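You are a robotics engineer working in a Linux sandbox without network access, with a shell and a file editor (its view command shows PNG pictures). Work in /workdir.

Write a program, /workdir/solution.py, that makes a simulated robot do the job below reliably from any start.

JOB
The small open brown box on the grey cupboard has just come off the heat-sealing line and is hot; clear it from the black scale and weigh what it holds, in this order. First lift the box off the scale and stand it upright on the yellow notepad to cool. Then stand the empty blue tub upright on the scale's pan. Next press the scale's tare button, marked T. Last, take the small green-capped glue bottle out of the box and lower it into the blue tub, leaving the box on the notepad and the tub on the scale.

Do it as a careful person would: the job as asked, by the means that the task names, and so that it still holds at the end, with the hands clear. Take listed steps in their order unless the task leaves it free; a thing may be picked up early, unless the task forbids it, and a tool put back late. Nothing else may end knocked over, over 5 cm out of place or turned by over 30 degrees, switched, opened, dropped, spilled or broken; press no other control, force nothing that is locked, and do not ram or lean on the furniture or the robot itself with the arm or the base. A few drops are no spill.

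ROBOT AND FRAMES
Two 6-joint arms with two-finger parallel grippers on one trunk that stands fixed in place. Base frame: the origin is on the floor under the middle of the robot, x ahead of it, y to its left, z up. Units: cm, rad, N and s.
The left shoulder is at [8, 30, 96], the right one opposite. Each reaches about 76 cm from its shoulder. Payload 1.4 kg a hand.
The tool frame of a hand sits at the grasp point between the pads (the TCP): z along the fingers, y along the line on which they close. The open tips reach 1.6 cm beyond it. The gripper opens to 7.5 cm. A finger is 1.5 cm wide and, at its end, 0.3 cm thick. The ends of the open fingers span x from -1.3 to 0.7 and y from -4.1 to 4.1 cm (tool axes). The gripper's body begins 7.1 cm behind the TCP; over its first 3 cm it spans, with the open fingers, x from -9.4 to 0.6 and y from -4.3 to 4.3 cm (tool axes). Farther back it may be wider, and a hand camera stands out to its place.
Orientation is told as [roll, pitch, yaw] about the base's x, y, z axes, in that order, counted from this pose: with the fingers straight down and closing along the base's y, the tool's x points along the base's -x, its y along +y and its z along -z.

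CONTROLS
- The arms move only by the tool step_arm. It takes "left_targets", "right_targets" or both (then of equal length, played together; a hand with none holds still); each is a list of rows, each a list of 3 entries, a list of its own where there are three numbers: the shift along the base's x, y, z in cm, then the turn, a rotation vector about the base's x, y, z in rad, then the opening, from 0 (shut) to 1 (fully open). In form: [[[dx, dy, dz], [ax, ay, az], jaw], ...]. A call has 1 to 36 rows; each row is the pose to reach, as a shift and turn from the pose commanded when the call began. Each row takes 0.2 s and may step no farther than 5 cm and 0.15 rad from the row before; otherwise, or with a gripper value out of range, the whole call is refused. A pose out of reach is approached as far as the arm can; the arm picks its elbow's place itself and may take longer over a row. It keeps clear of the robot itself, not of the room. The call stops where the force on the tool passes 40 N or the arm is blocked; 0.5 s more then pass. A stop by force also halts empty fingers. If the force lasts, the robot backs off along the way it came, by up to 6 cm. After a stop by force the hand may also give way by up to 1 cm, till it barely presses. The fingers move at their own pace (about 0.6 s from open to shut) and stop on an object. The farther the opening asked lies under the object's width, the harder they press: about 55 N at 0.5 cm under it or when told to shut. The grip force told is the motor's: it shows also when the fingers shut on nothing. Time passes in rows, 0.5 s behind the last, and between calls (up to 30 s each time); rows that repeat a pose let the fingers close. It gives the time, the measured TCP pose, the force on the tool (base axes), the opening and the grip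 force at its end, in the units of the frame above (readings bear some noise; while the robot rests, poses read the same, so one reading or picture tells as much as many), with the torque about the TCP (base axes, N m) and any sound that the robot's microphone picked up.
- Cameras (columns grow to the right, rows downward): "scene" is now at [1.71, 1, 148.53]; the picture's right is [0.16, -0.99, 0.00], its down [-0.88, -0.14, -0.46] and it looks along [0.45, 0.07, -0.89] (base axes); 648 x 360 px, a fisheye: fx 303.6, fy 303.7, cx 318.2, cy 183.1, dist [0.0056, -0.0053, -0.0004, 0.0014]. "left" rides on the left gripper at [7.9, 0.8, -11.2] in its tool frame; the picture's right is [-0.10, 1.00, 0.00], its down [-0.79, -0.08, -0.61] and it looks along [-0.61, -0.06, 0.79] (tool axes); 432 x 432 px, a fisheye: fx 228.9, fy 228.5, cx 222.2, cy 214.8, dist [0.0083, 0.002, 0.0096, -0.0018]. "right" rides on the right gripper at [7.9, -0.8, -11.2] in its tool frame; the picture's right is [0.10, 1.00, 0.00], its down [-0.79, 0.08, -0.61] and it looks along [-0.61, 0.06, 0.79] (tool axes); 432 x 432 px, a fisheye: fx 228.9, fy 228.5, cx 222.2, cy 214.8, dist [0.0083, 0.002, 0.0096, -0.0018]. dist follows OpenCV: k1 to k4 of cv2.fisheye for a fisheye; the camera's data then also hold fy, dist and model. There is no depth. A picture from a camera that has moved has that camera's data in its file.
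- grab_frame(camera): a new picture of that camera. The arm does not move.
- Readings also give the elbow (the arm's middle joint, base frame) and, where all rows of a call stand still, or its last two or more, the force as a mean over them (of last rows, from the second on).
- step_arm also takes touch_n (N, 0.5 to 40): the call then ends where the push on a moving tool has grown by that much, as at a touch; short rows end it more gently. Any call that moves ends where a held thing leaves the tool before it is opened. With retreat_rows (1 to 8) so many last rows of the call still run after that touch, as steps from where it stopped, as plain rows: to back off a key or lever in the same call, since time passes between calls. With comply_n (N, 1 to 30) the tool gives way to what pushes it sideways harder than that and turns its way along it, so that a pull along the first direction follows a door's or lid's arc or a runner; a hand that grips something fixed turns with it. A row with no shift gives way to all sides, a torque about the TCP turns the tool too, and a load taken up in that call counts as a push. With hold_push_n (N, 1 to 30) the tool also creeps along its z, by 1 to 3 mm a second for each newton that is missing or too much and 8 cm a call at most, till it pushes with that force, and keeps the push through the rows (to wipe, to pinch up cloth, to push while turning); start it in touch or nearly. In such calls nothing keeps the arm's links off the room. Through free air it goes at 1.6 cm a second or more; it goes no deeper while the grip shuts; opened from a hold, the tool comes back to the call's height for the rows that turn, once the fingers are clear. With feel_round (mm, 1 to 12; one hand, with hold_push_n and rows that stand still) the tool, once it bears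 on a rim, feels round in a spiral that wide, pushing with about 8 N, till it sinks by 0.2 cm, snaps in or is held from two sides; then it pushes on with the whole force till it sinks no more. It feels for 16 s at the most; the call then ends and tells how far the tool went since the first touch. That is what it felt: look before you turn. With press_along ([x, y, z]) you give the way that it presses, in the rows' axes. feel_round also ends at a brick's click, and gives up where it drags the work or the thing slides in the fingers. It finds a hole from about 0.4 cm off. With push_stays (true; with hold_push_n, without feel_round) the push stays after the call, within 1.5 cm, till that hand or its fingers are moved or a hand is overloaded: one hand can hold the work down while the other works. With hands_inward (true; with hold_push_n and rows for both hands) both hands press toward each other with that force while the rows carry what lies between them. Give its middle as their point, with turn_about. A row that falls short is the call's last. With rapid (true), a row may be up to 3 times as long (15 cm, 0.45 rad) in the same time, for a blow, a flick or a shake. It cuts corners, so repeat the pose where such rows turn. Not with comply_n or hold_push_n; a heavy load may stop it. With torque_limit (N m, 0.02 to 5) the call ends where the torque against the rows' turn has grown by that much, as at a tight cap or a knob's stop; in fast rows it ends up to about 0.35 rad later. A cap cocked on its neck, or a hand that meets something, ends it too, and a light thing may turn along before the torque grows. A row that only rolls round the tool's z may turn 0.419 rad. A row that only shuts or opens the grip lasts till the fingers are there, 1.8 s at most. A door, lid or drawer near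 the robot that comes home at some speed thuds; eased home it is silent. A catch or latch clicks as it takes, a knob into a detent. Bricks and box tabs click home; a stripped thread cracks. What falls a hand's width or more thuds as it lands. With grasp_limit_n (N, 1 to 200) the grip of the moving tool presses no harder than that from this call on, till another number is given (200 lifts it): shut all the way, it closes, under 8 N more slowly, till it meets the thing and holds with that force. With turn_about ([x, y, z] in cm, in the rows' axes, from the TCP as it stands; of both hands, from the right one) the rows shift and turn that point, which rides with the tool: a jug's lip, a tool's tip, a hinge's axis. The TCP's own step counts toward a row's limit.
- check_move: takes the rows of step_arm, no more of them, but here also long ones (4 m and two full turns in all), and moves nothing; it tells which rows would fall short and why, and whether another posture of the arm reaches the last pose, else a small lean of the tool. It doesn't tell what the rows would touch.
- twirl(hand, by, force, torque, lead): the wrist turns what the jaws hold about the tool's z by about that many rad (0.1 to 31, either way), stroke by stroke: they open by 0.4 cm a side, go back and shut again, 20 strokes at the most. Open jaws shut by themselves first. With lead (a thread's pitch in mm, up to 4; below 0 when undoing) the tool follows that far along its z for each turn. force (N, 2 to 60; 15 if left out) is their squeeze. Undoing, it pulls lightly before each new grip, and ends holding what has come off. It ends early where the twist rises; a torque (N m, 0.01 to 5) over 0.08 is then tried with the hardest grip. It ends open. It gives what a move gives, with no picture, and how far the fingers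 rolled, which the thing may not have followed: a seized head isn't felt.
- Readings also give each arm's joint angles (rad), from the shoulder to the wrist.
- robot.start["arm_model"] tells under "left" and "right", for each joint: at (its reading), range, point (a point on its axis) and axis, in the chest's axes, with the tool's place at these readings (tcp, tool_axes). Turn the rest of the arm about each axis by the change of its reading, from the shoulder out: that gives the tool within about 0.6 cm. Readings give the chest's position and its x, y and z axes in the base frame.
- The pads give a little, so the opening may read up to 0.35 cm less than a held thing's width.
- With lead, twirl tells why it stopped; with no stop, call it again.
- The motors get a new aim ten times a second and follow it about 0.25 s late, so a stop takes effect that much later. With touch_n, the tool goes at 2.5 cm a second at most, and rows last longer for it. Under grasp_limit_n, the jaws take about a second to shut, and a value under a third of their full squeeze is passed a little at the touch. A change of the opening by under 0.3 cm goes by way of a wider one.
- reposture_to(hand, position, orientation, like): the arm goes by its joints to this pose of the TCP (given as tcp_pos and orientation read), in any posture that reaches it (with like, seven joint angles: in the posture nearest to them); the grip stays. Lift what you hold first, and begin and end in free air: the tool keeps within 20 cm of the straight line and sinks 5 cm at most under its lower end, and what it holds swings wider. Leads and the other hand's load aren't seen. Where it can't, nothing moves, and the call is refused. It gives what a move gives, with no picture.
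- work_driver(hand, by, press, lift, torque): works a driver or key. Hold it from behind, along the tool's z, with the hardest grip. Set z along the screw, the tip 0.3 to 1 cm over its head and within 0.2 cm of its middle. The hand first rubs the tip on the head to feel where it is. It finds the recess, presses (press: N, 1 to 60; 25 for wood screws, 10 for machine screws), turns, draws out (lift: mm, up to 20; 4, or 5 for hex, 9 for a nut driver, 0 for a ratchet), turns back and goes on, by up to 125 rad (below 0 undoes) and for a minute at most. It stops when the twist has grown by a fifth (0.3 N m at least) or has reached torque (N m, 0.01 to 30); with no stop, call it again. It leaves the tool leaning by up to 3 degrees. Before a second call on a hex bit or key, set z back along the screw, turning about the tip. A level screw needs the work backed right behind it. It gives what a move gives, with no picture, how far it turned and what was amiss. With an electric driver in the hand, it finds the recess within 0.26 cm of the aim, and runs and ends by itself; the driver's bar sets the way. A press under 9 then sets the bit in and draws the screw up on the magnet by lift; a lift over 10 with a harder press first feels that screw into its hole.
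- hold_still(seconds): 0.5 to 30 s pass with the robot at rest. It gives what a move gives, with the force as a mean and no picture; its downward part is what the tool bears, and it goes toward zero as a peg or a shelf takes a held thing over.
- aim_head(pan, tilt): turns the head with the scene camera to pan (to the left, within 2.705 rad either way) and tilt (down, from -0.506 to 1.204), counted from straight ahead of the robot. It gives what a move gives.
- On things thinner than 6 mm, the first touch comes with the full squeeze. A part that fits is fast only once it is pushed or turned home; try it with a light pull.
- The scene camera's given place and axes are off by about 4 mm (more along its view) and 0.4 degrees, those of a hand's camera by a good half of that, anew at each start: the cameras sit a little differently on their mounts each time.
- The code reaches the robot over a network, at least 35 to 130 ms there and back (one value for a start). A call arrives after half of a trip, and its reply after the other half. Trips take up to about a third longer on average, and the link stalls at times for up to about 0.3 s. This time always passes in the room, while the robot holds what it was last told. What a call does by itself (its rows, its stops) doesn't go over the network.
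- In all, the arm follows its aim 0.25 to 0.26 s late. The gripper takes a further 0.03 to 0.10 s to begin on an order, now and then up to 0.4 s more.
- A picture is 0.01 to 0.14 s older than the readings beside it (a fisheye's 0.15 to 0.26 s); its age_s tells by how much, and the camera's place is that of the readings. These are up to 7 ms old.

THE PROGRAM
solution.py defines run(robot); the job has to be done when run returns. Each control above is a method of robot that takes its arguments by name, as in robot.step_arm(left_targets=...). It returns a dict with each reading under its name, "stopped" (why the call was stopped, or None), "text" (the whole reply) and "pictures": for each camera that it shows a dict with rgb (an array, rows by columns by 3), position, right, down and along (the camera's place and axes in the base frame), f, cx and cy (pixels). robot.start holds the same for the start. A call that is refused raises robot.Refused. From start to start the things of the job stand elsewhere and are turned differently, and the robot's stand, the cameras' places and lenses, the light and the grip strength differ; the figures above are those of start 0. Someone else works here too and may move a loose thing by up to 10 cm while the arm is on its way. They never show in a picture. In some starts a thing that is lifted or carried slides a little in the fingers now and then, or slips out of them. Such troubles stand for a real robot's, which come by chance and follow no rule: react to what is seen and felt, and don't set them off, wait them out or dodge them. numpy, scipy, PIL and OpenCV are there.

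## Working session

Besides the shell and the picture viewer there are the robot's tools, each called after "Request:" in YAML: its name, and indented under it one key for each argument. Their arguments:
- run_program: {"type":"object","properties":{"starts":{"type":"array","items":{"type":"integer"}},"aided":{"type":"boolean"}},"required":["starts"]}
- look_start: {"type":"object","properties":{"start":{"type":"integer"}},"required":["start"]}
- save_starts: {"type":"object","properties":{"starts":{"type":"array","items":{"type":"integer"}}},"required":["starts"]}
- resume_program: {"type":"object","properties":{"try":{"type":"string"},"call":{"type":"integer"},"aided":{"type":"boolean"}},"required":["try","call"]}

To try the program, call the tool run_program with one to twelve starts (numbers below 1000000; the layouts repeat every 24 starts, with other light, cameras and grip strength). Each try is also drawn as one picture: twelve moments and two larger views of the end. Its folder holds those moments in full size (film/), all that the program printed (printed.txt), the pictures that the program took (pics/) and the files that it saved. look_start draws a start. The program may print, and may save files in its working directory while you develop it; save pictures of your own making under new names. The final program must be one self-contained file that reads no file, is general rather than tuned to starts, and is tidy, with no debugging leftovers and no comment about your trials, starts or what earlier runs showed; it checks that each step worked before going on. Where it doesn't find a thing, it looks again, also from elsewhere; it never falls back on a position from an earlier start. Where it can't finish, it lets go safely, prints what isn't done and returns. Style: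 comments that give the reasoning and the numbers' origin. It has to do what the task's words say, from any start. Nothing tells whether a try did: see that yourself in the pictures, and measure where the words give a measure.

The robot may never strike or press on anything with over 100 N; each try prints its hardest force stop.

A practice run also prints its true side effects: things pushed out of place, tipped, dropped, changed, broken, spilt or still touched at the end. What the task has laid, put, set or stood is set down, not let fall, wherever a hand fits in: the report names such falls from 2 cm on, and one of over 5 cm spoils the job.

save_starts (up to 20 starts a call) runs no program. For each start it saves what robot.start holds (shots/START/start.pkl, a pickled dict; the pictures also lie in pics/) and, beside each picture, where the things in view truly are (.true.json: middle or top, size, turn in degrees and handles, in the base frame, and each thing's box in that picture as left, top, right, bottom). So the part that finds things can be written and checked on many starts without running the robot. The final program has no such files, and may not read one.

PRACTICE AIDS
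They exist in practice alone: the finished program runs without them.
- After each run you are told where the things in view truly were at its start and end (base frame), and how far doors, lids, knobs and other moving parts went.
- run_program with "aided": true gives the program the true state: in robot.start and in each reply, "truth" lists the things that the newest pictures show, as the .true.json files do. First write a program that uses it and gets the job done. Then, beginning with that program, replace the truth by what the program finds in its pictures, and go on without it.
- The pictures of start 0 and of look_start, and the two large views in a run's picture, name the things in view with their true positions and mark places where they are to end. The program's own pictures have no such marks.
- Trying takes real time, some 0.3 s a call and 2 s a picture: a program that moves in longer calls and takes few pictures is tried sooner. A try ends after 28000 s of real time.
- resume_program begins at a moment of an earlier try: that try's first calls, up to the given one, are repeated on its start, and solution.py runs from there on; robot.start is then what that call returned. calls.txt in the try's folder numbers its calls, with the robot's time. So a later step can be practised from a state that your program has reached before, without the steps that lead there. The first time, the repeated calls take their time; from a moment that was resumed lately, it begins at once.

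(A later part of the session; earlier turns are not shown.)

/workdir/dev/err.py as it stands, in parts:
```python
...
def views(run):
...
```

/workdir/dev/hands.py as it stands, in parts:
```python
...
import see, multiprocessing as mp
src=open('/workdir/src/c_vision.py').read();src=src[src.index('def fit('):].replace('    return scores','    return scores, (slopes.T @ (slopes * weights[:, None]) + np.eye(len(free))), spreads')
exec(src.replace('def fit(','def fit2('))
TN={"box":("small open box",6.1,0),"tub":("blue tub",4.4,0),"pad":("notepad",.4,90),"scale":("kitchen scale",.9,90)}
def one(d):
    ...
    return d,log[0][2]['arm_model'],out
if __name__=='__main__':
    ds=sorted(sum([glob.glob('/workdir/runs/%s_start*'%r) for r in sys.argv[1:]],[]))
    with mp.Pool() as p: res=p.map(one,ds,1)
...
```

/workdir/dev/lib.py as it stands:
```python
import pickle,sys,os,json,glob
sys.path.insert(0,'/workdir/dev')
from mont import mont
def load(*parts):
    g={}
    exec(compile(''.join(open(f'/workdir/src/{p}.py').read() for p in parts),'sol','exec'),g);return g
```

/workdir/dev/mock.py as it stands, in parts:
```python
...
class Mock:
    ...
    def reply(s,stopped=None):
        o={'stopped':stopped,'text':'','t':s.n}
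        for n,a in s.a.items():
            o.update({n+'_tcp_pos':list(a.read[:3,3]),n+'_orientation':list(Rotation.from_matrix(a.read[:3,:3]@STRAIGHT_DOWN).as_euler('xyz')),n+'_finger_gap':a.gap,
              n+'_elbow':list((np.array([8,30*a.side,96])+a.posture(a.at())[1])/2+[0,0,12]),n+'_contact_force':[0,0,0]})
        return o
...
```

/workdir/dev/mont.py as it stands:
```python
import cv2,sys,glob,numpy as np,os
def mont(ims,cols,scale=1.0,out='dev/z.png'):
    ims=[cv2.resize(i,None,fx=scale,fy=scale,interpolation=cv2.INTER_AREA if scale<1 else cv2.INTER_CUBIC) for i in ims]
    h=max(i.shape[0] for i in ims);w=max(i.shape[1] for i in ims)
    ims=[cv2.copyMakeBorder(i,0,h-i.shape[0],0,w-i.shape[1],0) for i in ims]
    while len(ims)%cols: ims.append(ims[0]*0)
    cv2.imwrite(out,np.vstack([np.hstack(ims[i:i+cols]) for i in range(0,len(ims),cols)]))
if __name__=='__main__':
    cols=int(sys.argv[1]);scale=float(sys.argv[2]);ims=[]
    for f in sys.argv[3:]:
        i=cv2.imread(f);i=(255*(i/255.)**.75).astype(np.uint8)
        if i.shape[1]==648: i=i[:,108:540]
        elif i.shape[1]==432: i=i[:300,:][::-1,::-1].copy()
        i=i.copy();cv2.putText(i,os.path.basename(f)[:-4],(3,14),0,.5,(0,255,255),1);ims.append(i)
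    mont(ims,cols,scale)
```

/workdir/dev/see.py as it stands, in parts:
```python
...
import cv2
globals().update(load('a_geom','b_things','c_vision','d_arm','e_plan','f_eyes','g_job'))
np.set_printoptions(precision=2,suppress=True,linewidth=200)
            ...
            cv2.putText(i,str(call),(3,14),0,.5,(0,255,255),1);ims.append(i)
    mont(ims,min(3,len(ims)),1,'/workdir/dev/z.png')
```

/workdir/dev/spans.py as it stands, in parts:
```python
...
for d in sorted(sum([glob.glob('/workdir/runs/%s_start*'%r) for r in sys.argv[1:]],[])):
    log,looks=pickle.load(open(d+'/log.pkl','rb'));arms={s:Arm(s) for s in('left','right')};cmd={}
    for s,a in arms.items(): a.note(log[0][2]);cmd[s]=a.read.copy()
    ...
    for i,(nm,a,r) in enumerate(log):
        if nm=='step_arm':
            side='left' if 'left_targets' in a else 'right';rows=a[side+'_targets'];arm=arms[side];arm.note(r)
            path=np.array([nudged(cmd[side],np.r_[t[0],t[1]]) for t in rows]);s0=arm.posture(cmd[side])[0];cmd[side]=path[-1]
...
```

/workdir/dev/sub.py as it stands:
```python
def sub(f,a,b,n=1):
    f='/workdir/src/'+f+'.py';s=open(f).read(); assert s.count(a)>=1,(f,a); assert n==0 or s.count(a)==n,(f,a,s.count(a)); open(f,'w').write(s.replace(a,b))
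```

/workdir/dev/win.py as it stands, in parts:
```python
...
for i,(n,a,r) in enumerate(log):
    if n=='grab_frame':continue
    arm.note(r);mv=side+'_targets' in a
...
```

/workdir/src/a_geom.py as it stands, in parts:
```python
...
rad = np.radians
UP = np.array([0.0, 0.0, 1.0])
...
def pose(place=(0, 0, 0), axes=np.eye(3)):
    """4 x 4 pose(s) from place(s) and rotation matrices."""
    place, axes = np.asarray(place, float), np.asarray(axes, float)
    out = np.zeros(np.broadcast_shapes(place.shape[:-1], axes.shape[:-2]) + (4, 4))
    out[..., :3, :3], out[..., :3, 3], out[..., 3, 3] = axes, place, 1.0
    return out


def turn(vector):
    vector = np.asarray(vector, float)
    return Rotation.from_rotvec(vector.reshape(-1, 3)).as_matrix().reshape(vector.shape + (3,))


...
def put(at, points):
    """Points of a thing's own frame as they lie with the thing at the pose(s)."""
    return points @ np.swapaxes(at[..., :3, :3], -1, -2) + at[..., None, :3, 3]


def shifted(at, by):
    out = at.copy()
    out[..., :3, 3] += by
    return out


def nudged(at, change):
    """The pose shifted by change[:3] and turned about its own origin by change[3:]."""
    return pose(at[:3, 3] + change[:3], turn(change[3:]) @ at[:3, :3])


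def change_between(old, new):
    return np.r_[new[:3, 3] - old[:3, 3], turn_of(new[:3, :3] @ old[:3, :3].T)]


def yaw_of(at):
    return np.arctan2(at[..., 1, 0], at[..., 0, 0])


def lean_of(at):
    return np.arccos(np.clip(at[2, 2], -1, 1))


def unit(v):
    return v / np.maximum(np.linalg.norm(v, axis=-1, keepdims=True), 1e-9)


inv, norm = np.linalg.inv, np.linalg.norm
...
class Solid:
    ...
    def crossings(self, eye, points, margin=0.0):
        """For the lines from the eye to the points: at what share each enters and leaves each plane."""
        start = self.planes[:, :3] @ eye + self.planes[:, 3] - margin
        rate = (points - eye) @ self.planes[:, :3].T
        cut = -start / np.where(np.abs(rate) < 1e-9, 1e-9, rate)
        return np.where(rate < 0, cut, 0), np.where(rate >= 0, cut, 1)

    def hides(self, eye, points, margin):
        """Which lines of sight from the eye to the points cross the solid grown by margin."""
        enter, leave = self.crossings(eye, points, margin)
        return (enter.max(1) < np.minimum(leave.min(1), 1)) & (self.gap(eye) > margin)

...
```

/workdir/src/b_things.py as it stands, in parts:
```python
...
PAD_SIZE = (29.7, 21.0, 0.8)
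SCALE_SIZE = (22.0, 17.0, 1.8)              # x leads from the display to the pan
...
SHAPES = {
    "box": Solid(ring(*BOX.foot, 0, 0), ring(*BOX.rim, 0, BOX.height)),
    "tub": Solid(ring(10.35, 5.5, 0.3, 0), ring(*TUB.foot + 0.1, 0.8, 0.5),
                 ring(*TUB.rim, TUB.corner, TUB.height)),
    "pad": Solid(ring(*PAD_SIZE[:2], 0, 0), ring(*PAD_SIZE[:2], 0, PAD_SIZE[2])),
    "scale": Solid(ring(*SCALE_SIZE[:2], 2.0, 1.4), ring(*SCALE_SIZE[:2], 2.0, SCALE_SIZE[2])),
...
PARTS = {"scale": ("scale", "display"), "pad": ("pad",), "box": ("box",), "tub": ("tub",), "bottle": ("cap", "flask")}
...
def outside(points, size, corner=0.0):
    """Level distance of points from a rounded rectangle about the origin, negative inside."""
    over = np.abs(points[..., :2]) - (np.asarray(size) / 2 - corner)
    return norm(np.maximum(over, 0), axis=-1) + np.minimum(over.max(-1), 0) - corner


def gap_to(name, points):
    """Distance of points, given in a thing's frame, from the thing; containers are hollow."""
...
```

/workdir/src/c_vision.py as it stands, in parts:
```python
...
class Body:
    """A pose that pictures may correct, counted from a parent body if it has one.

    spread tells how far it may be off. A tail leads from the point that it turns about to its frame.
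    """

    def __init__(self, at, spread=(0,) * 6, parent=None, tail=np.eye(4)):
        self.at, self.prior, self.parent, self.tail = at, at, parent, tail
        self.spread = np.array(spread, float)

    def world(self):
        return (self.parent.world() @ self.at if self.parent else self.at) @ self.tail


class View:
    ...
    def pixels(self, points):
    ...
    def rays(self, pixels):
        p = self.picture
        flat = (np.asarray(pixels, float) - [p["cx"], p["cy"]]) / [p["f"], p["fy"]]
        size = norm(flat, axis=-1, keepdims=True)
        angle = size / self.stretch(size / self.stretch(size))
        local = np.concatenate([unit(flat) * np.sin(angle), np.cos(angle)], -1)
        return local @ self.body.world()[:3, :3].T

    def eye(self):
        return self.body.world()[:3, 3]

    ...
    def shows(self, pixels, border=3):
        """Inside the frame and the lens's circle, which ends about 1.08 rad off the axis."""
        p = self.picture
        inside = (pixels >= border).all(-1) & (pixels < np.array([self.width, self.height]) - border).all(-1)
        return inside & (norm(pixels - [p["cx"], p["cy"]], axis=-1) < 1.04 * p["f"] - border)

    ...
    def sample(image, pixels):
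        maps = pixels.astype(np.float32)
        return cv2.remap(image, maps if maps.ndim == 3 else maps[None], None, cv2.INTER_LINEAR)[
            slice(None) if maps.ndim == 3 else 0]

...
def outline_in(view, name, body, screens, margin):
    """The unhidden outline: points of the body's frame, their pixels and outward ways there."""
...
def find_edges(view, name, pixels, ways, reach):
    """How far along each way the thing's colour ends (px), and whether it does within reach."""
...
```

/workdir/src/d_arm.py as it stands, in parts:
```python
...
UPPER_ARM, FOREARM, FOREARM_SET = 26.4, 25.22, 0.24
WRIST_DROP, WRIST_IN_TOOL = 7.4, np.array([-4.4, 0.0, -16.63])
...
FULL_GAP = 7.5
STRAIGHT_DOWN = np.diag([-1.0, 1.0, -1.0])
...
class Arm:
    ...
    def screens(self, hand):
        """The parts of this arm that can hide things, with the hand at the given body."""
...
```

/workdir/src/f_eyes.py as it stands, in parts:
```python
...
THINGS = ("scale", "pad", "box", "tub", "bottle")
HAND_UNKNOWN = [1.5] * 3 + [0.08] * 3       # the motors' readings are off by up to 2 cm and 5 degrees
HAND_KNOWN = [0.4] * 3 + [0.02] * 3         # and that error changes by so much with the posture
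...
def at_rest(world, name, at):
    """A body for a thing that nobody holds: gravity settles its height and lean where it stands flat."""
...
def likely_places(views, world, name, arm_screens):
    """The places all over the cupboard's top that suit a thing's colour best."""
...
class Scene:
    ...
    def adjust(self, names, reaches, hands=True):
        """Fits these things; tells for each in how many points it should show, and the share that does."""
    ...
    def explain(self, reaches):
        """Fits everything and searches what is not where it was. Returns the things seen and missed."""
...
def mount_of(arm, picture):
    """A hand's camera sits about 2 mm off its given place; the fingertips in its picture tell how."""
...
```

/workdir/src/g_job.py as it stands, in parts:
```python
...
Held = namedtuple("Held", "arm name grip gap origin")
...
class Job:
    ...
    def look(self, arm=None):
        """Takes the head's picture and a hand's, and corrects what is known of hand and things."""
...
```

```bash
cd /workdir; cp -r src src_old2; cd dev; cat sub.py; cat > e1.py <<'E'
from sub import sub
sub('d_arm','''    """One arm. Poses are true ones: the motors' reading times the error that the camera found."""

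    def __init__(self, name):
        self.name, self.side = name, 1 if name == "left" else -1
        self.error, self.doubt, self.mount = np.eye(4), np.array(HAND_UNKNOWN), np.eye(4)
        self.read, self.gap, self.jaw = np.eye(4), FULL_GAP, FULL_GAP
        self.elbow, self.aimed = np.zeros(3), np.eye(4)

    def note(self, reply):
        axes = Rotation.from_euler("xyz", reply[self.name + "_orientation"]).as_matrix()
        self.read = pose(reply[self.name + "_tcp_pos"], axes @ STRAIGHT_DOWN)
        self.gap = reply[self.name + "_finger_gap"]
        self.elbow = np.array(reply[self.name + "_elbow"])

    def at(self):
        return self.read @ self.error
''','''    """One arm. Poses are true ones: the motors' reading times the error that the cameras found.

    Most of that error acts as if the joints' zeros were off. Learned as such, it is also known
    for postures that no picture has shown yet.
    """

    def __init__(self, name):
        self.name, self.side = name, 1 if name == "left" else -1
        self.axle = np.array([6.0, 30.0 * self.side, 96.0])
        self.read, self.aimed, self.elbow = np.eye(4), np.eye(4), np.zeros(3)
        self.gap, self.jaw, self.sag = FULL_GAP, FULL_GAP, np.zeros(3)
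        self.error, self.rest, self.mount = np.eye(4), np.eye(4), np.eye(4)
        self.zeros, self.evidence = np.zeros(6), np.c_[np.diag(1 / ZEROS_OFF), np.zeros(6)]

    def note(self, reply):
        axes = Rotation.from_euler("xyz", reply[self.name + "_orientation"]).as_matrix()
        self.read = pose(reply[self.name + "_tcp_pos"], axes @ STRAIGHT_DOWN)
        self.gap = reply[self.name + "_finger_gap"]
        self.elbow = np.array(reply[self.name + "_elbow"])
        self.error = self.error_at(self.at())

    def at(self):
        return self.read @ self.error

    def known(self):
        return len(self.evidence) > 6

    def twists(self, tool):
        """How the tool shifts and turns with each of the six joints."""
        posture, read = self.posture(tool), tool @ inv(self.error)
        out = unit((posture.joint - self.axle) * [1, 1, 0])
        across, shoulder = np.cross(UP, out), self.axle + 2 * out
        elbow = shoulder + UPPER_ARM * turn(-across * posture.fold / 2) @ unit(posture.joint - shoulder)
        wrist, along = put(read, WRIST_IN_TOOL[None])[0], read[:3, 2]
        axes = np.array([UP, across, across, across, unit(np.cross(across, along)), along])
        points = np.array([self.axle, shoulder, elbow, posture.joint, wrist, wrist])
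        return np.c_[np.cross(axes, read[:3, 3] - points), axes].T

    def error_at(self, tool):
        return inv(tool) @ nudged(tool, self.twists(tool) @ self.zeros) @ self.rest

    def reading_for(self, tool):
        return tool @ inv(self.error_at(tool))

    def correct(self, true, sure):
        """Takes over where a picture shows the tool; a sure picture also tells about the zeros."""
        if sure:
            rows = np.c_[self.twists(true), change_between(self.read, true)] / LOOK_OFF[:, None]
            self.evidence = np.vstack([self.evidence, rows])
            self.zeros = np.linalg.lstsq(self.evidence[:, :6], self.evidence[:, 6], rcond=None)[0]
        self.error, self.rest = inv(self.read) @ true, np.eye(4)
        self.rest = inv(self.error_at(true)) @ self.error
''')
sub('d_arm','''        """For tool poses: the span, the wrist's place and its pitch, bend and roll angles."""
''','''        """For tool poses: the span, the first wrist joint's place, and the last four joints' angles."""
''')
sub('d_arm','''(wrist - [6.0, 30.0 * self.side, 0]) * [1, 1, 0]''','''(wrist - self.axle) * [1, 1, 0]''')
sub('d_arm','''        under = np.arccos(np.clip((span ** 2 + FOREARM ** 2 - UPPER_ARM ** 2) / (2 * span * FOREARM), -1, 1))
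        forearm = np.arctan2(high, far) - under
        return span, joint, np.pi / 2 - pitch + forearm - FOREARM_SET, bend, roll
''','''        fold = 2 * np.arccos(np.minimum(span / (UPPER_ARM + FOREARM), 1))     # the links are about equal
        forearm = np.arctan2(high, far) - fold / 2
        return Posture(span, joint, fold, np.pi / 2 - pitch + forearm - FOREARM_SET, bend, roll)
''')
sub('d_arm','span, _, flex, bend, roll = self.posture(tools)','span, _, _, flex, bend, roll = self.posture(tools)')
sub('d_arm','joint = self.posture(self.at())[1]','joint = self.posture(self.at()).joint')
sub('d_arm','''STRAIGHT_DOWN = np.diag([-1.0, 1.0, -1.0])
''','''STRAIGHT_DOWN = np.diag([-1.0, 1.0, -1.0])
ZEROS_OFF = rad([0.7, 2.5, 3, 3, 1.6, 2])   # how far the joints' zeros may be off
LOOK_OFF = np.array([0.5] * 3 + [0.009] * 3)    # and a hand's pose as a picture shows it
Posture = namedtuple("Posture", "span joint fold flex bend roll")
''')
sub('e_plan','arm.posture(frame @ shifted(tools, shift))[0]','arm.posture(frame @ shifted(tools, shift)).span')
sub('e_plan','unit(([6, 30 * arm.side, 0] - at[:3, 3]) * [1, 1, 0])','unit((arm.axle - at[:3, 3]) * [1, 1, 0])')
sub('f_eyes','''{arm.name: Body(arm.at(), arm.doubt * (arm.name in pictures)) for arm in arms}''',
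'''{arm.name: Body(arm.at(), (HAND_KNOWN if arm.known() else HAND_UNKNOWN) * (arm.name in pictures))
                      for arm in arms}''')
sub('f_eyes','HAND_UNKNOWN = [1.5] * 3 + [0.08] * 3       #','HAND_UNKNOWN = np.array([1.5] * 3 + [0.08] * 3)     #')
sub('f_eyes','HAND_KNOWN = [0.4] * 3 + [0.02] * 3         #','HAND_KNOWN = np.array([0.5] * 3 + [0.015] * 3)      #')
sub('f_eyes','body.spread *= 0.4 if len(pictures) > 1 else 1      # glimpses past an arm count for less','body.spread *= ANCHOR if len(pictures) > 1 else 1      # glimpses past an arm count for less')
sub('f_eyes','\n\n\ndef levels_under','\nANCHOR = 0.15\n\n\ndef levels_under')
sub('g_job','''        first = arm and arm.doubt[0] > HAND_KNOWN[0]
        self.seen, self.missed = scene.explain((30, 25, 20, 16) * bool(first) + (12, 9, 6, 4, 3, 3))
        self.world = scene.world()
        if arm and (self.held or any(scene.scores[name][1].prod() > 25 for name in self.seen)):
            arm.error, arm.doubt = inv(arm.read) @ scene.hands[arm.name].at, np.array(HAND_KNOWN)
''','''        first = arm and not arm.known()
        self.seen, self.missed = scene.explain((30, 25, 20, 16) * bool(first) + (12, 9, 6, 4, 3, 3))
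        self.world = scene.world()
        if arm:
            landmarks = sum(scene.scores[name][1].prod() for name in self.seen - set(scene.carried))
            if self.held or landmarks > 25:
                arm.correct(scene.hands[arm.name].at, landmarks > 80)
''')
sub('g_job','if arm.doubt[0] > HAND_KNOWN[0]:','if not arm.known():')
E
python3 e1.py; cat > replay.py <<'E'
"""replay.py RUN... [NAME=value ...]: the current estimator on logged runs"""
from lib import *
import io,contextlib,cv2
G=load('a_geom','b_things','c_vision','d_arm','e_plan','f_eyes','g_job')
for a in sys.argv[1:]:
    if '=' in a: exec(a,G)
globals().update(G);np.set_printoptions(precision=2,suppress=True,linewidth=200)
TN={"box":("small open box",6.1),"tub":("blue tub",4.4),"pad":("notepad",.4),"scale":("kitchen scale",.9),"bottle":("lid",9.9)}
try: HANDS={(d,x['call']):x for d,_,o in pickle.load(open('/workdir/dev/hands.pkl','rb')) for x in o}
except Exception: HANDS={}
class Stub:
    def __init__(s,log): s.log=log;s.start=log[0][2];s.i=0
    def __getattr__(s,n):
        def call(**k):
            s.i+=1;assert s.log[s.i][0]==n,(s.i,n,s.log[s.i][0]);return s.log[s.i][2]
        return call
def replay(d,upto=9999,verbose=False):
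    log,looks=pickle.load(open(d+'/log.pkl','rb'));lk=dict(looks);st=Stub(log);job=G['Job'](st);A={a.name:a for a in job.arms};out=[];bias=None;scene=None
    begins={c-len(v[2]):c for c,v in looks}
    while st.i<min(len(log)-1,upto):
        i=st.i+1;nm,a,r=log[i]
        if i in begins:
            c=begins[i];cams=lk[c][2];arm=A[cams[1]] if len(cams)>1 else None;prior=arm and arm.at()
            try: scene=job.look(arm)
            except Setback: st.i=c;continue
            T={t['name']:t for k in range(i,c+1) for t in log[k][2].get('truth',[])};E={}
            for n,(tn,h) in TN.items():
                if tn in T and n in job.world: E[n]=put(job.world[n],np.array([[0,0,h]]))[0]-T[tn]['centre']
            if bias is None: bias=np.mean([E[n] for n in E if n!='bottle'],0) if E else np.zeros(3)
            E={n:e-bias for n,e in E.items()};x=HANDS.get((d,c));good=x and x['good']>.85 and x['n']>40
            o=dict(d=os.path.basename(d),call=c,E=E,arm=arm and arm.name,held=job.held and job.held.name,missed=set(job.missed),seen=set(job.seen),scores=scene.scores,
                prior=good and change_between(x['true'],prior),post=good and change_between(x['true'],arm.at()),
                lean=job.held and TN[job.held.name][0] in T and (np.degrees(lean_of(job.world[job.held.name])),T[TN[job.held.name][0]].get('tilt',0)))
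            out.append(o)
            if verbose: print(c,o['arm'],o['held'],' '.join('%s%s[%s]%s'%(n[:3],'!' if n in job.missed else '' if n in job.seen else '?',','.join('%d:%d'%(p,100*q) for p,q in s),E[n].round(1) if n in E and norm(E[n])>.4 else '') for n,s in scene.scores.items()),o['lean'] and np.round(o['lean'],1) or '')
        elif nm=='grab_frame':
            st.i=i;arm=A[a['camera']];m=mount_of(arm,r['pictures'][arm.name]);arm.mount=arm.mount if m is None else m
        else:
            arm=nm=='step_arm' and A['left' if 'left_targets' in a else 'right'];rows=arm and a[arm.name+'_targets']
            if arm and job.held and job.held.arm is arm and rows[-1][2]>0: job.held=None
            job.call(nm,**a)
            if arm and rows[0][2]>0 and rows[-1][2]==0 and arm.gap>.08:
                n='bottle' if arm.gap>1.5 else min(('box','tub'),key=lambda n:gap_to(n,put(inv(job.world[n]),arm.at()[None,:3,3]))[0])
                job.held=Held(arm,n,inv(job.world[n])@arm.at(),3,job.world[n])
    return out,job,scene
def runs_of(args):
    return sorted(sum([glob.glob('/workdir/runs/%s_start*'%r) if len(r)==3 and r[0]=='0' else [sorted(glob.glob('/workdir/runs/*_start%s'%r))[-1]] for r in args if '=' not in r and r!='-v'],[]))
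if __name__=='__main__':
    O=[o for d in runs_of(sys.argv[1:]) for o in replay(d,verbose='-v' in sys.argv)[0]];P=lambda v:np.percentile(v,[50,90,97,100]) if len(v) else ''
    print('looks',len(O))
    for n in TN: print(n,'rest',P([norm(o['E'][n]) for o in O if n in o['E'] and n!=o['held'] and not(n=='bottle' and o['held']=='box')]),'held',P([norm(o['E'][n]) for o in O if n in o['E'] and n==o['held']]))
    print('box-bottle',P([norm(o['E']['box']-o['E']['bottle']) for o in O if 'box' in o['E'] and 'bottle' in o['E'] and o['call']<100]))
    print('held-support',P([norm((o['E'][o['held']]-o['E'][s])) for o in O if o['held'] in o['E'] for s in [{'box':'pad','tub':'scale','bottle':'tub'}[o['held']]] if s in o['E']]))
    print('lean err',P([abs(np.subtract(*o['lean'])) for o in O if o['lean'] and o['held']!='bottle']))
    for k in('prior','post'): print(k,'tilt',P([np.degrees(norm(o[k][3:5])) for o in O if o[k] is not None and o[k] is not False and o['call']>20]))
    print('missed',[(o['d'][9:],o['call'],*o['missed']) for o in O if o['missed']]);print('unseen in survey',[(o['d'][9:],o['call'],*(set(THINGS)-o['seen'])) for o in O if not o['arm'] and len(o['seen'])<5])
E
export OMP_NUM_THREADS=1; time python3 replay.py 108 -v
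```

```text
def sub(f,a,b,n=1):
    f='/workdir/src/'+f+'.py';s=open(f).read(); assert s.count(a)>=1,(f,a); assert n==0 or s.count(a)==n,(f,a,s.count(a)); open(f,'w').write(s.replace(a,b))
7 None None sca[44:100] pad[115:99] box[38:92] tub[53:100] bot[15:100] 
12 left None sca[47:100,58:100] pad[115:99,96:97] box[38:94,77:98] tub[17:100,86:100] bot[15:100,13:100] 
19 right None sca[39:100,54:96] pad[0:0,97:98] box[36:97,75:98] tub[52:100,42:100] bot[15:100,12:100] 
26 left None sca[21:100,92:100] pad[115:98,87:67] box[0:0,141:99] tub[0:0,72:100] bot[0:0,27:100] 
31 left None sca[0:0,38:100] pad[115:99,64:59] box[0:0,143:97] tub[10:100,41:87] bot?[0:0,0:0] 
36 left None sca[0:0,47:100] pad[115:98,65:55] box[0:0,165:98] tub[21:100,38:47] bot?[0:0,0:0] 
45 left None sca[0:0,50:100] pad[115:99,53:32] box[0:0,216:99] tub[26:100,6:66] bot?[0:0,0:0] Traceback (most recent call last):
  File "/workdir/dev/replay.py", line 49, in <module>
    O=[o for d in runs_of(sys.argv[1:]) for o in replay(d,verbose='-v' in sys.argv)[0]];P=lambda v:np.percentile(v,[50,90,97,100]) if len(v) else ''
                                                 ~~~~~~^^^^^^^^^^^^^^^^^^^^^^^^^^^^
  File "/workdir/dev/replay.py", line 35, in replay
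    if verbose: print(c,o['arm'],o['held'],' '.join('%s%s[%s]%s'%(n[:3],'!' if n in job.missed else '' if n in job.seen else '?',','.join('%d:%d'%(p,100*q) for p,q in s),E[n].round(1) if n in E and norm(E[n])>.4 else '') for n,s in scene.scores.items()),o['lean'] and np.round(o['lean'],1) or '')
                                                                                                                                                                                                                                                              ^^^^^^^^^^^^^^^^^^^^^^^^^^^^^^^^^^^^^^^^^
ValueError: The truth value of an array with more than one element is ambiguous. Use a.any() or a.all()

real	0m7.628s
user	0m7.035s
sys	0m0.457s
```

```bash
cd /workdir/dev; export OMP_NUM_THREADS=1; sed -i "s/o\['lean'\] and np.round(o\['lean'\],1) or '')/np.round(o['lean'],1) if o['lean'] else '')/" replay.py; cat > multi.py <<'E'
"""multi.py RUN:call[s|h] ... : replays up to these looks and draws them"""
from replay import *
def draw(sc,v,s=1.5):
    im=cv2.resize((255*(v.rgb[:,:,::-1]/255)**.7).astype(np.uint8),None,fx=s,fy=s,interpolation=cv2.INTER_CUBIC)
    for n,b in sc.bodies.items():
        for shape in PARTS[n]:
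            pts,px,w=outline_in(v,shape,b,sc.screens(),.25)
            if len(px)<4: continue
            o,f=find_edges(v,shape,px,w,3)
            for p,ok in zip(px,f&(abs(o)<1.5)): cv2.circle(im,tuple(np.round(((p+.5)*s-.5)*4).astype(int)),3,(0,255,0) if ok else (0,0,255),-1,cv2.LINE_AA,2)
    if v.width==432: return im[:int(300*s)][::-1,::-1].copy()
    return im
if __name__=='__main__':
  ims=[]
  for a in sys.argv[1:]:
    run,c=a.split(':');which=c[-1] if c[-1] in 'sh' else 'h';call=int(c.rstrip('sh'))
    O,job,sc=replay(run if os.path.isdir(run) else runs_of([run])[0],call);o=O[-1]
    print(a,' '.join('%s%s[%s]'%(n[:3],'!' if n in o['missed'] else '' if n in o['seen'] else '?',','.join('%d:%d'%(a,100*b) for a,b in s)) for n,s in sc.scores.items()))
    i=draw(sc,sc.views[1],1.0) if which=='h' else draw(sc,sc.views[0],1.6)[150:450,310:742].copy()
    cv2.putText(i,a,(3,14),0,.5,(0,255,255),1);ims.append(i)
  mont(ims,min(3,len(ims)),1,'/workdir/dev/z.png')
E
python3 replay.py 108 -v | tail -22; python3 multi.py 108:26 108:36 108:45 108:58 108:58s 108:12
```

```text
19 right None sca[39:100,54:96] pad[0:0,97:98] box[36:97,75:98] tub[52:100,42:100] bot[15:100,12:100] 
26 left None sca[21:100,92:100] pad[115:98,87:67] box[0:0,141:99] tub[0:0,72:100] bot[0:0,27:100] 
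31 left None sca[0:0,38:100] pad[115:99,64:59] box[0:0,143:97] tub[10:100,41:87] bot?[0:0,0:0] 
36 left None sca[0:0,47:100] pad[115:98,65:55] box[0:0,165:98] tub[21:100,38:47] bot?[0:0,0:0] 
45 left None sca[0:0,50:100] pad[115:99,53:32] box[0:0,216:99] tub[26:100,6:66] bot?[0:0,0:0] 
51 left box sca[0:0,57:100][-0.1  0.5  0. ] pad[115:98,58:98] box[0:0,216:99][ 0.9 -0.  -0.4] tub[20:100,8:100] bot?[0:0,0:0][ 0.7 -0.2 -0.4] [1.9 3. ]
58 left box sca?[0:0,0:0][-0.1  0.5  0. ] pad[73:100,51:100] box[41:95,215:98] tub[53:100,0:0] bot?[0:0,0:0] [6. 7.]
64 left box sca?[0:0,0:0][-0.1  0.5  0. ] pad[73:100,66:100] box[33:96,217:97] tub[53:100,0:0] bot?[0:0,0:0][-0.1  0.3 -0.2] [3.5 4. ]
80 None None sca[65:100] pad[90:97] box[49:95][-0.5  0.2 -0. ] tub[53:100] bot[15:100] 
84 None None sca[65:100] pad[90:97] box[49:95][-0.6  0.2 -0. ] tub[53:100] bot[14:100] 
88 None None sca[65:100] pad[90:97] box[49:95][-0.6  0.2 -0. ] tub[53:100] bot[12:100] 
92 None None sca[65:100] pad[90:97] box[49:95][-0.6  0.2 -0. ] tub[53:100] bot[12:100] 
96 None None sca[65:100] pad[90:97] box[49:95][-0.6  0.2 -0. ] tub[53:100] bot[12:100] 
looks 15
box rest [0.28 0.6  0.61 0.62] held [0.27 0.83 0.93 0.97]
tub rest [0.14 0.15 0.16 0.17] held 
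pad rest [0.18 0.24 0.25 0.25] held 
scale rest [0.1  0.49 0.49 0.49] held 
bottle rest [0.19 0.24 0.25 0.25] held 
box-bottle [0.17 0.23 0.25 0.26]
held-support [0.31 0.83 0.92 0.96]
lean err [1.05 1.11 1.12 1.13]
108:26 sca[21:100,92:100] pad[115:98,87:67] box[0:0,141:99] tub[0:0,72:100] bot[0:0,27:100]
108:36 sca[0:0,47:100] pad[115:98,65:55] box[0:0,165:98] tub[21:100,38:47] bot?[0:0,0:0]
108:45 sca[0:0,50:100] pad[115:99,53:32] box[0:0,216:99] tub[26:100,6:66] bot?[0:0,0:0]
108:58 sca?[0:0,0:0] pad[73:100,51:100] box[41:95,215:98] tub[53:100,0:0] bot?[0:0,0:0]
108:58s sca?[0:0,0:0] pad[73:100,51:100] box[41:95,215:98] tub[53:100,0:0] bot?[0:0,0:0]
108:12 sca[47:100,58:100] pad[115:99,96:97] box[38:94,77:98] tub[17:100,86:100] bot[15:100,13:100]Traceback (most recent call last):
  File "/workdir/dev/replay.py", line 55, in <module>
    for k in('prior','post'): print(k,'tilt',P([np.degrees(norm(o[k][3:5])) for o in O if o[k] is not None and o[k] is not False and o['call']>20]))
                                                                ~~~~^^^^^
IndexError: invalid index to scalar variable.
```

View /workdir/dev/z.png

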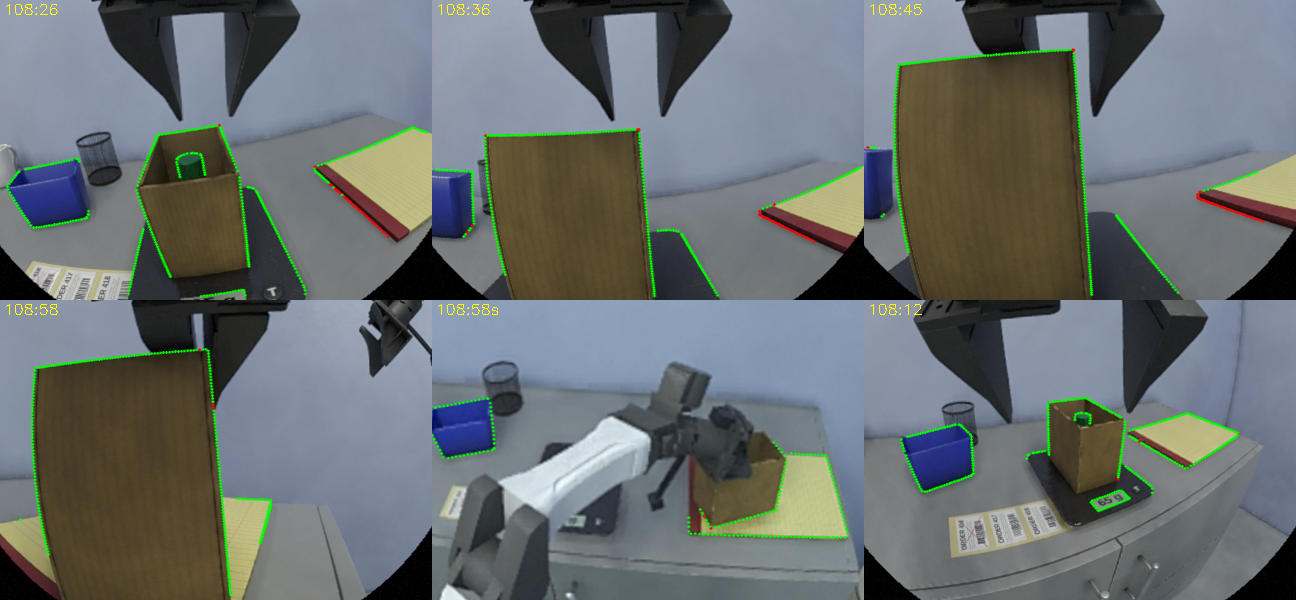

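```bash
cd /workdir/dev; export OMP_NUM_THREADS=1; sed -i "s/if o\[k\] is not None and o\[k\] is not False and/if np.ndim(o[k]) and/" replay.py; cat > t1.py <<'E'
from replay import *
for run,c in(('108',36),('108',26),('106',12),('104',26),('110',26),('112',26),('116',26),('2',26),('3',26)):
    O,job,sc=replay(runs_of([run])[0],c);v=sc.views[1];pad=job.world['pad']
    for sx in(1,-1):
      for z,nm in((.35,'side'),(.8,'top')):
        pts=put(pad,np.array([[sx*(14.85-(z>.5)*.7),y,z] for y in np.linspace(-9,9,19)]));px=v.pixels(pts);k=v.shows(px)
        if k.sum()>3 and sx*put(inv(pad),v.eye()[None])[0,0]>15: print(run,c,nm,np.median(v.sample(v.rgb,px)[k],0)/v.grey,v.sample(v.masks['pad'],px)[k].mean().round(1))
E
python3 t1.py
```

```text
108 36 side [0.15 0.05 0.05] 0.0
108 36 top [0.89 0.29 0.32] 1.0
108 26 side [0.28 0.17 0.17] 0.0
108 26 top [0.92 0.28 0.32] 1.0
106 12 side [1.75 1.59 0.94] 1.0
106 12 top [1.92 1.74 1.01] 1.0
104 26 side [0.32 0.08 0.1 ] 0.2
104 26 top [1.02 0.32 0.37] 1.0
2 26 side [0.58 0.52 0.23] 1.0
2 26 top [1.81 1.66 0.95] 1.0
3 26 side [0.27 0.06 0.09] 0.0
3 26 top [0.95 0.3  0.35] 1.0
```

```bash
cd /workdir/dev; export OMP_NUM_THREADS=1; python3 - <<'E'
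from sub import sub
sub('c_vision','(r > 0.4) & (b > 0.7 * g)','(r > 0.12) & (b > 0.7 * g)')
E
(time python3 replay.py 012 013) > r1.txt 2>&1 & (python3 replay.py 012 013 ANCHOR=0.4 "ZEROS_OFF=np.ones(6)*1e-5" "HAND_KNOWN=np.array([.4]*3+[.02]*3)" > r0.txt 2>&1); wait; cat r0.txt r1.txt
```

```text
Traceback (most recent call last):
  File "/workdir/dev/replay.py", line 49, in <module>
    O=[o for d in runs_of(sys.argv[1:]) for o in replay(d,verbose='-v' in sys.argv)[0]];P=lambda v:np.percentile(v,[50,90,97,100]) if len(v) else ''
                                                 ~~~~~~^^^^^^^^^^^^^^^^^^^^^^^^^^^^
  File "/workdir/dev/replay.py", line 24, in replay
    try: scene=job.look(arm)
               ~~~~~~~~^^^^^
  File "sol", line 1290, in look
  File "sol", line 999, in __init__
KeyError: 'bottle'
Traceback (most recent call last):
  File "/workdir/dev/replay.py", line 49, in <module>
    O=[o for d in runs_of(sys.argv[1:]) for o in replay(d,verbose='-v' in sys.argv)[0]];P=lambda v:np.percentile(v,[50,90,97,100]) if len(v) else ''
                                                 ~~~~~~^^^^^^^^^^^^^^^^^^^^^^^^^^^^
  File "/workdir/dev/replay.py", line 24, in replay
    try: scene=job.look(arm)
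               ~~~~~~~~^^^^^
  File "sol", line 1290, in look
  File "sol", line 999, in __init__
KeyError: 'bottle'

real	4m14.905s
user	4m6.143s
sys	0m1.456s
```

```bash
cd /workdir/dev; export OMP_NUM_THREADS=1; cat > t1.py <<'E'
from replay import *
for d in runs_of(['012','013']):
    O,job,sc=replay(d,12)
    if len(O[0]['seen'])<5: print(d,O[0]['seen'],sc.scores)
E
python3 t1.py; grep -c . ../runs/013_start107/trace.txt; tail -12 ../runs/013_start107/trace.txt | cut -c1-200
```

```text
/workdir/runs/012_start5 {'pad', 'scale', 'tub'} {'scale': array([[71.  ,  0.94],
       [56.  ,  0.98]]), 'pad': array([[117.  ,   1.  ],
       [ 94.  ,   0.86]]), 'tub': array([[29.,  1.],
       [78.,  1.]])}
42
   lower 0.21 lag 0.72
#130 - box?[35:60](-0.3 0.2 -0.0)
Setback: Not seen: box
#134 - box?[35:60](-0.5 0.2 -0.0)
Setback: Not seen: box
#138 - box?[35:60](-0.5 0.2 -0.0)
Setback: Not seen: box
#142 - box?[35:60](-0.6 0.2 -0.0)
Setback: Not seen: box
#146 - box?[35:60](-0.6 0.2 -0.0)
Setback: Not seen: box
real 352 s, own 19 s
```

```bash
cd /workdir/dev; export OMP_NUM_THREADS=1; cat > t1.py <<'E'
from multi import *
ims=[]
for run,c in(('5',7),('107',130)):
    O,job,sc=replay(runs_of([run])[0],c);v=sc.views[0];print(sc.scores,v.grey)
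    at=job.world.get('box',job.world['scale']);px=v.pixels(at[:3,3]+[0,0,5]).astype(int);x,y=px
    cr=lambda im,s:cv2.resize(im[int((y-35)*s):int((y+35)*s),int((x-35)*s):int((x+35)*s)],(350,350),interpolation=cv2.INTER_NEAREST)
    ims+=[cr(draw(sc,v,5),5),cr(v.rgb[:,:,::-1].astype(np.uint8),1),cr((255*np.dstack([v.masks['tub'],v.masks['pad'],v.masks['box']])).astype(np.uint8),1)]
    print((v.rgb[y-12:y+13:4,x-8:x+9:8]/v.grey).round(2).reshape(-1,9))
mont(ims,3,1,'/workdir/dev/z.png')
E
python3 t1.py
```

```text
{'scale': array([[70.  ,  0.94]]), 'pad': array([[116.  ,   0.99]]), 'tub': array([[56.,  1.]])} [ 88.84  95.87 103.92]
[[0.82 0.64 0.38 0.63 0.44 0.17 0.51 0.38 0.2 ]
 [0.81 0.62 0.29 0.83 0.64 0.29 0.79 0.6  0.29]
 [0.82 0.64 0.3  0.89 0.68 0.32 0.91 0.69 0.34]
 [0.86 0.65 0.31 0.83 0.65 0.31 0.87 0.66 0.31]
 [0.84 0.64 0.31 0.82 0.63 0.29 0.82 0.64 0.3 ]
 [0.77 0.59 0.26 0.86 0.66 0.3  0.83 0.62 0.3 ]
 [0.78 0.58 0.28 0.83 0.64 0.3  0.83 0.64 0.29]]
{'pad': array([[71.  ,  0.86]]), 'box': array([[35. ,  0.6]]), 'tub': array([[52.,  1.]]), 'scale': array([[85.,  1.]]), 'bottle': array([[8.  , 0.75]])} [84.44 87.49 87.22]
[[0.89 0.69 0.39 0.72 0.56 0.29 0.32 0.27 0.16]
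 [0.94 0.69 0.37 0.43 0.49 0.19 0.34 0.29 0.13]
 [0.89 0.66 0.34 0.81 0.88 0.56 0.64 0.55 0.32]
 [0.89 0.66 0.37 0.71 0.57 0.28 0.76 0.62 0.31]
 [0.83 0.63 0.33 0.72 0.59 0.3  0.76 0.63 0.32]
 [0.71 0.54 0.26 0.75 0.61 0.29 0.77 0.64 0.33]
 [0.75 0.59 0.3  0.77 0.62 0.3  0.76 0.62 0.31]]
```

View /workdir/dev/z.png

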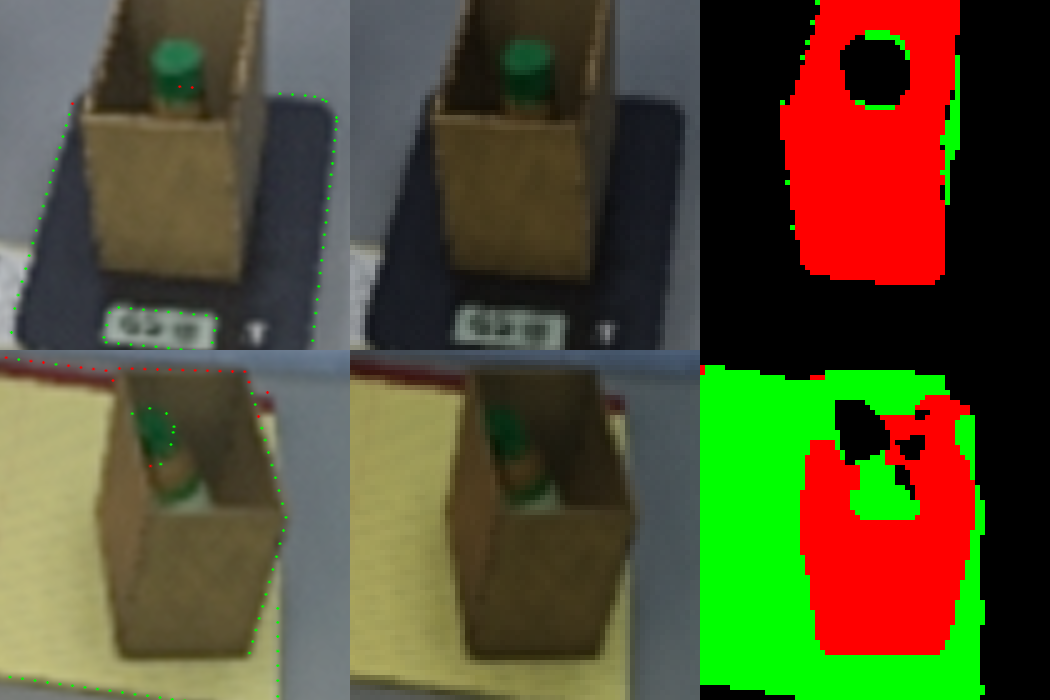

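```bash
cd /workdir/dev; export OMP_NUM_THREADS=1; cat > t1.py <<'E'
from multi import *
O,job,sc=replay(runs_of(['5'])[0],7);w=sc.world()
print(sc.views[0].picture['along'],w['scale'][:3,3])
for place in likely_places(sc.views,w,'box',sc.arm_screens):
    sc.bodies['box']=at_rest(w,'box',place);s1=sc.adjust(['box'],(9,6,4,3),hands=False);a=sc.bodies['box'].at
    sc.bodies['box']=at_rest(w,'box',a);s=sc.adjust(['box'],(4,3),hands=False)
    print(place[:3,3],np.degrees(yaw_of(place)).round(),'>',a[:3,3],np.degrees(yaw_of(a)).round(),s1,s)
print([t for t in pickle.load(open(runs_of(['5'])[0]+'/log.pkl','rb'))[0][7][2]['truth'] if 'box' in t['name']])
E
python3 t1.py
cat > cols.py <<'E'
from replay import *
import replay as R
S={n:[] for n in('box','pad','tub','scale','cap')};rng=np.random.default_rng(0)
look=G['Job'].look
def spy(self,arm=None):
    sc=look(self,arm);spy.n+=1
    if arm and spy.n%3: return sc
    for k,v in enumerate(sc.views):
        px=rng.uniform([3,3],[v.width-4,v.height-4],(12000 if k else 60000,2));px=px[v.shows(px)].round()
        if not k: px=px[(abs(px[:,0]-324)<170)&(px[:,1]>80)&(px[:,1]<280)]
        eye=v.eye();far=eye+200*v.rays(px);best=np.full(len(px),9.);who=np.full(len(px),'',object);edge=np.zeros(len(px),bool)
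        for name,solid,b in [('arm',s,b) for s,b,_ in sc.arm_screens]+[(p,SHAPES[p],b) for n,b in sc.bodies.items() for p in PARTS[n]]:
            l=put(inv(b.world()),np.vstack([eye,far]));m=(2.5 if name=='arm' else .7) if not k else .35
            big=solid.hides(l[0],l[1:],m)
            if not big.any(): continue
            i=np.nonzero(big)[0];t=solid.crossings(l[0],l[1:][i],m)[0].max(1)
            if name in('cap','flask','display'): t=t-.12
            small=solid.hides(l[0],l[1:][i],-m if name in('box','tub') else -.3 if name in('cap',) else 0)
            if name in('pad','scale'):
                hit=l[0]+(l[1:][i]-l[0])*solid.crossings(l[0],l[1:][i],0)[0].max(1)[:,None];small&=outside(hit,(PAD_SIZE if name=='pad' else SCALE_SIZE)[:2])<-m
            near=t<best[i];best[i[near]]=t[near];who[i[near]]=np.where(small[near],name,'')
        for n in S:
            thing={'cap':'bottle'}.get(n,n)
            if thing in self.seen and sc.scores[thing][k][1]>.55 and (who==n).any():
                c=v.sample(cv2.GaussianBlur(v.rgb,(0,0),.6),px[who==n])/v.grey;S[n].append(np.c_[c,np.full(len(c),k),np.full(len(c),spy.run)][:300])
    return sc
spy.n=0;G['Job'].look=spy
for d in runs_of(sys.argv[1:]):
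    spy.run=int(d.split('start')[1])
    try: replay(d)
    except KeyError: pass
pickle.dump({n:np.vstack(v) for n,v in S.items()},open('cols%s.pkl'%sys.argv[1],'wb'))
E
(python3 cols.py 012 & python3 cols.py 013; wait) 2>&1 | tail -5
```

```text
[ 0.73  0.07 -0.68] [63.16 12.73 82.  ]
[64.  14.  83.8] 15.0 > [64.31 13.14 83.8 ] 7.0 {'box': array([[42.  ,  0.64]])} {'box': array([[43.  ,  0.63]])}
[68.  14.  83.8] 0.0 > [66.17 13.13 83.14] -1.0 {'box': array([[38.  ,  0.95]])} {'box': array([[39.  ,  0.62]])}
[72.  14.  83.8] 0.0 > [71.6  14.11 83.69] -2.0 {'box': array([[49.  ,  0.43]])} {'box': array([[48.  ,  0.38]])}
[60.  12.  83.8] 30.0 > [60.05 11.6  83.8 ] 30.0 {'box': array([[38.  ,  0.08]])} {'box': array([[38.  ,  0.08]])}
[64.  12.  83.8] 45.0 > [64.53 11.72 83.8 ] 45.0 {'box': array([[50. ,  0.2]])} {'box': array([[49.  ,  0.22]])}
[{'name': 'small open box', 'centre': [64.8, 13.4, 89.9], 'size': [13.0, 8.2, 12.2], 'yaw': 0.0, 'tilt': 0, 'foot_top_z': [83.8, 96.0]}]
```

```bash
cd /workdir/dev; export OMP_NUM_THREADS=1; cat > t2.py <<'E'
import pickle,numpy as np,cv2
A=[pickle.load(open(f'cols{r}.pkl','rb')) for r in('012','013')];S={n:np.vstack([a[n] for a in A]) for n in A[0]}
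def hist(c,fx,fy,rx,ry):
    h=np.histogram2d(fy(c),fx(c),(300,400),(ry,rx))[0];return np.log1p(h)[::-1]/np.log1p(h.max())*255
ims=[]
for k in(0,1):
  for fx,fy,rx,ry in((lambda c:c[:,0],lambda c:c[:,1]/np.maximum(c[:,0],.01),(0,2.4),(.55,1.15)),(lambda c:c[:,2]/np.maximum(c[:,0],.01),lambda c:c[:,1]/np.maximum(c[:,0],.01),(0,1),(.55,1.15))):
    im=np.dstack([0*hist(S['box'],fx,fy,rx,ry)]+[hist(S[n][S[n][:,3]==k],fx,fy,rx,ry) for n in('pad','box')]).astype(np.uint8);im=cv2.resize(im,None,fx=1.3,fy=1.3)
    for y in np.arange(.6,1.15,.05): cv2.putText(im,'%.2f -'%y,(0,int((1.15-y)/.6*390)+3),0,.35,(255,255,255))
    for x in np.linspace(*rx,9)[1:-1]: cv2.putText(im,'|%.2f'%x,(int(x/rx[1]*520),385),0,.35,(255,255,255))
    ims.append(im)
cv2.imwrite('z.png',np.vstack([np.hstack(ims[:2]),np.hstack(ims[2:])]));print({n:len(s) for n,s in S.items()})
E
python3 t2.py
```

```text
{'box': 136189, 'pad': 144110, 'tub': 111224, 'scale': 120868, 'cap': 8032}
```

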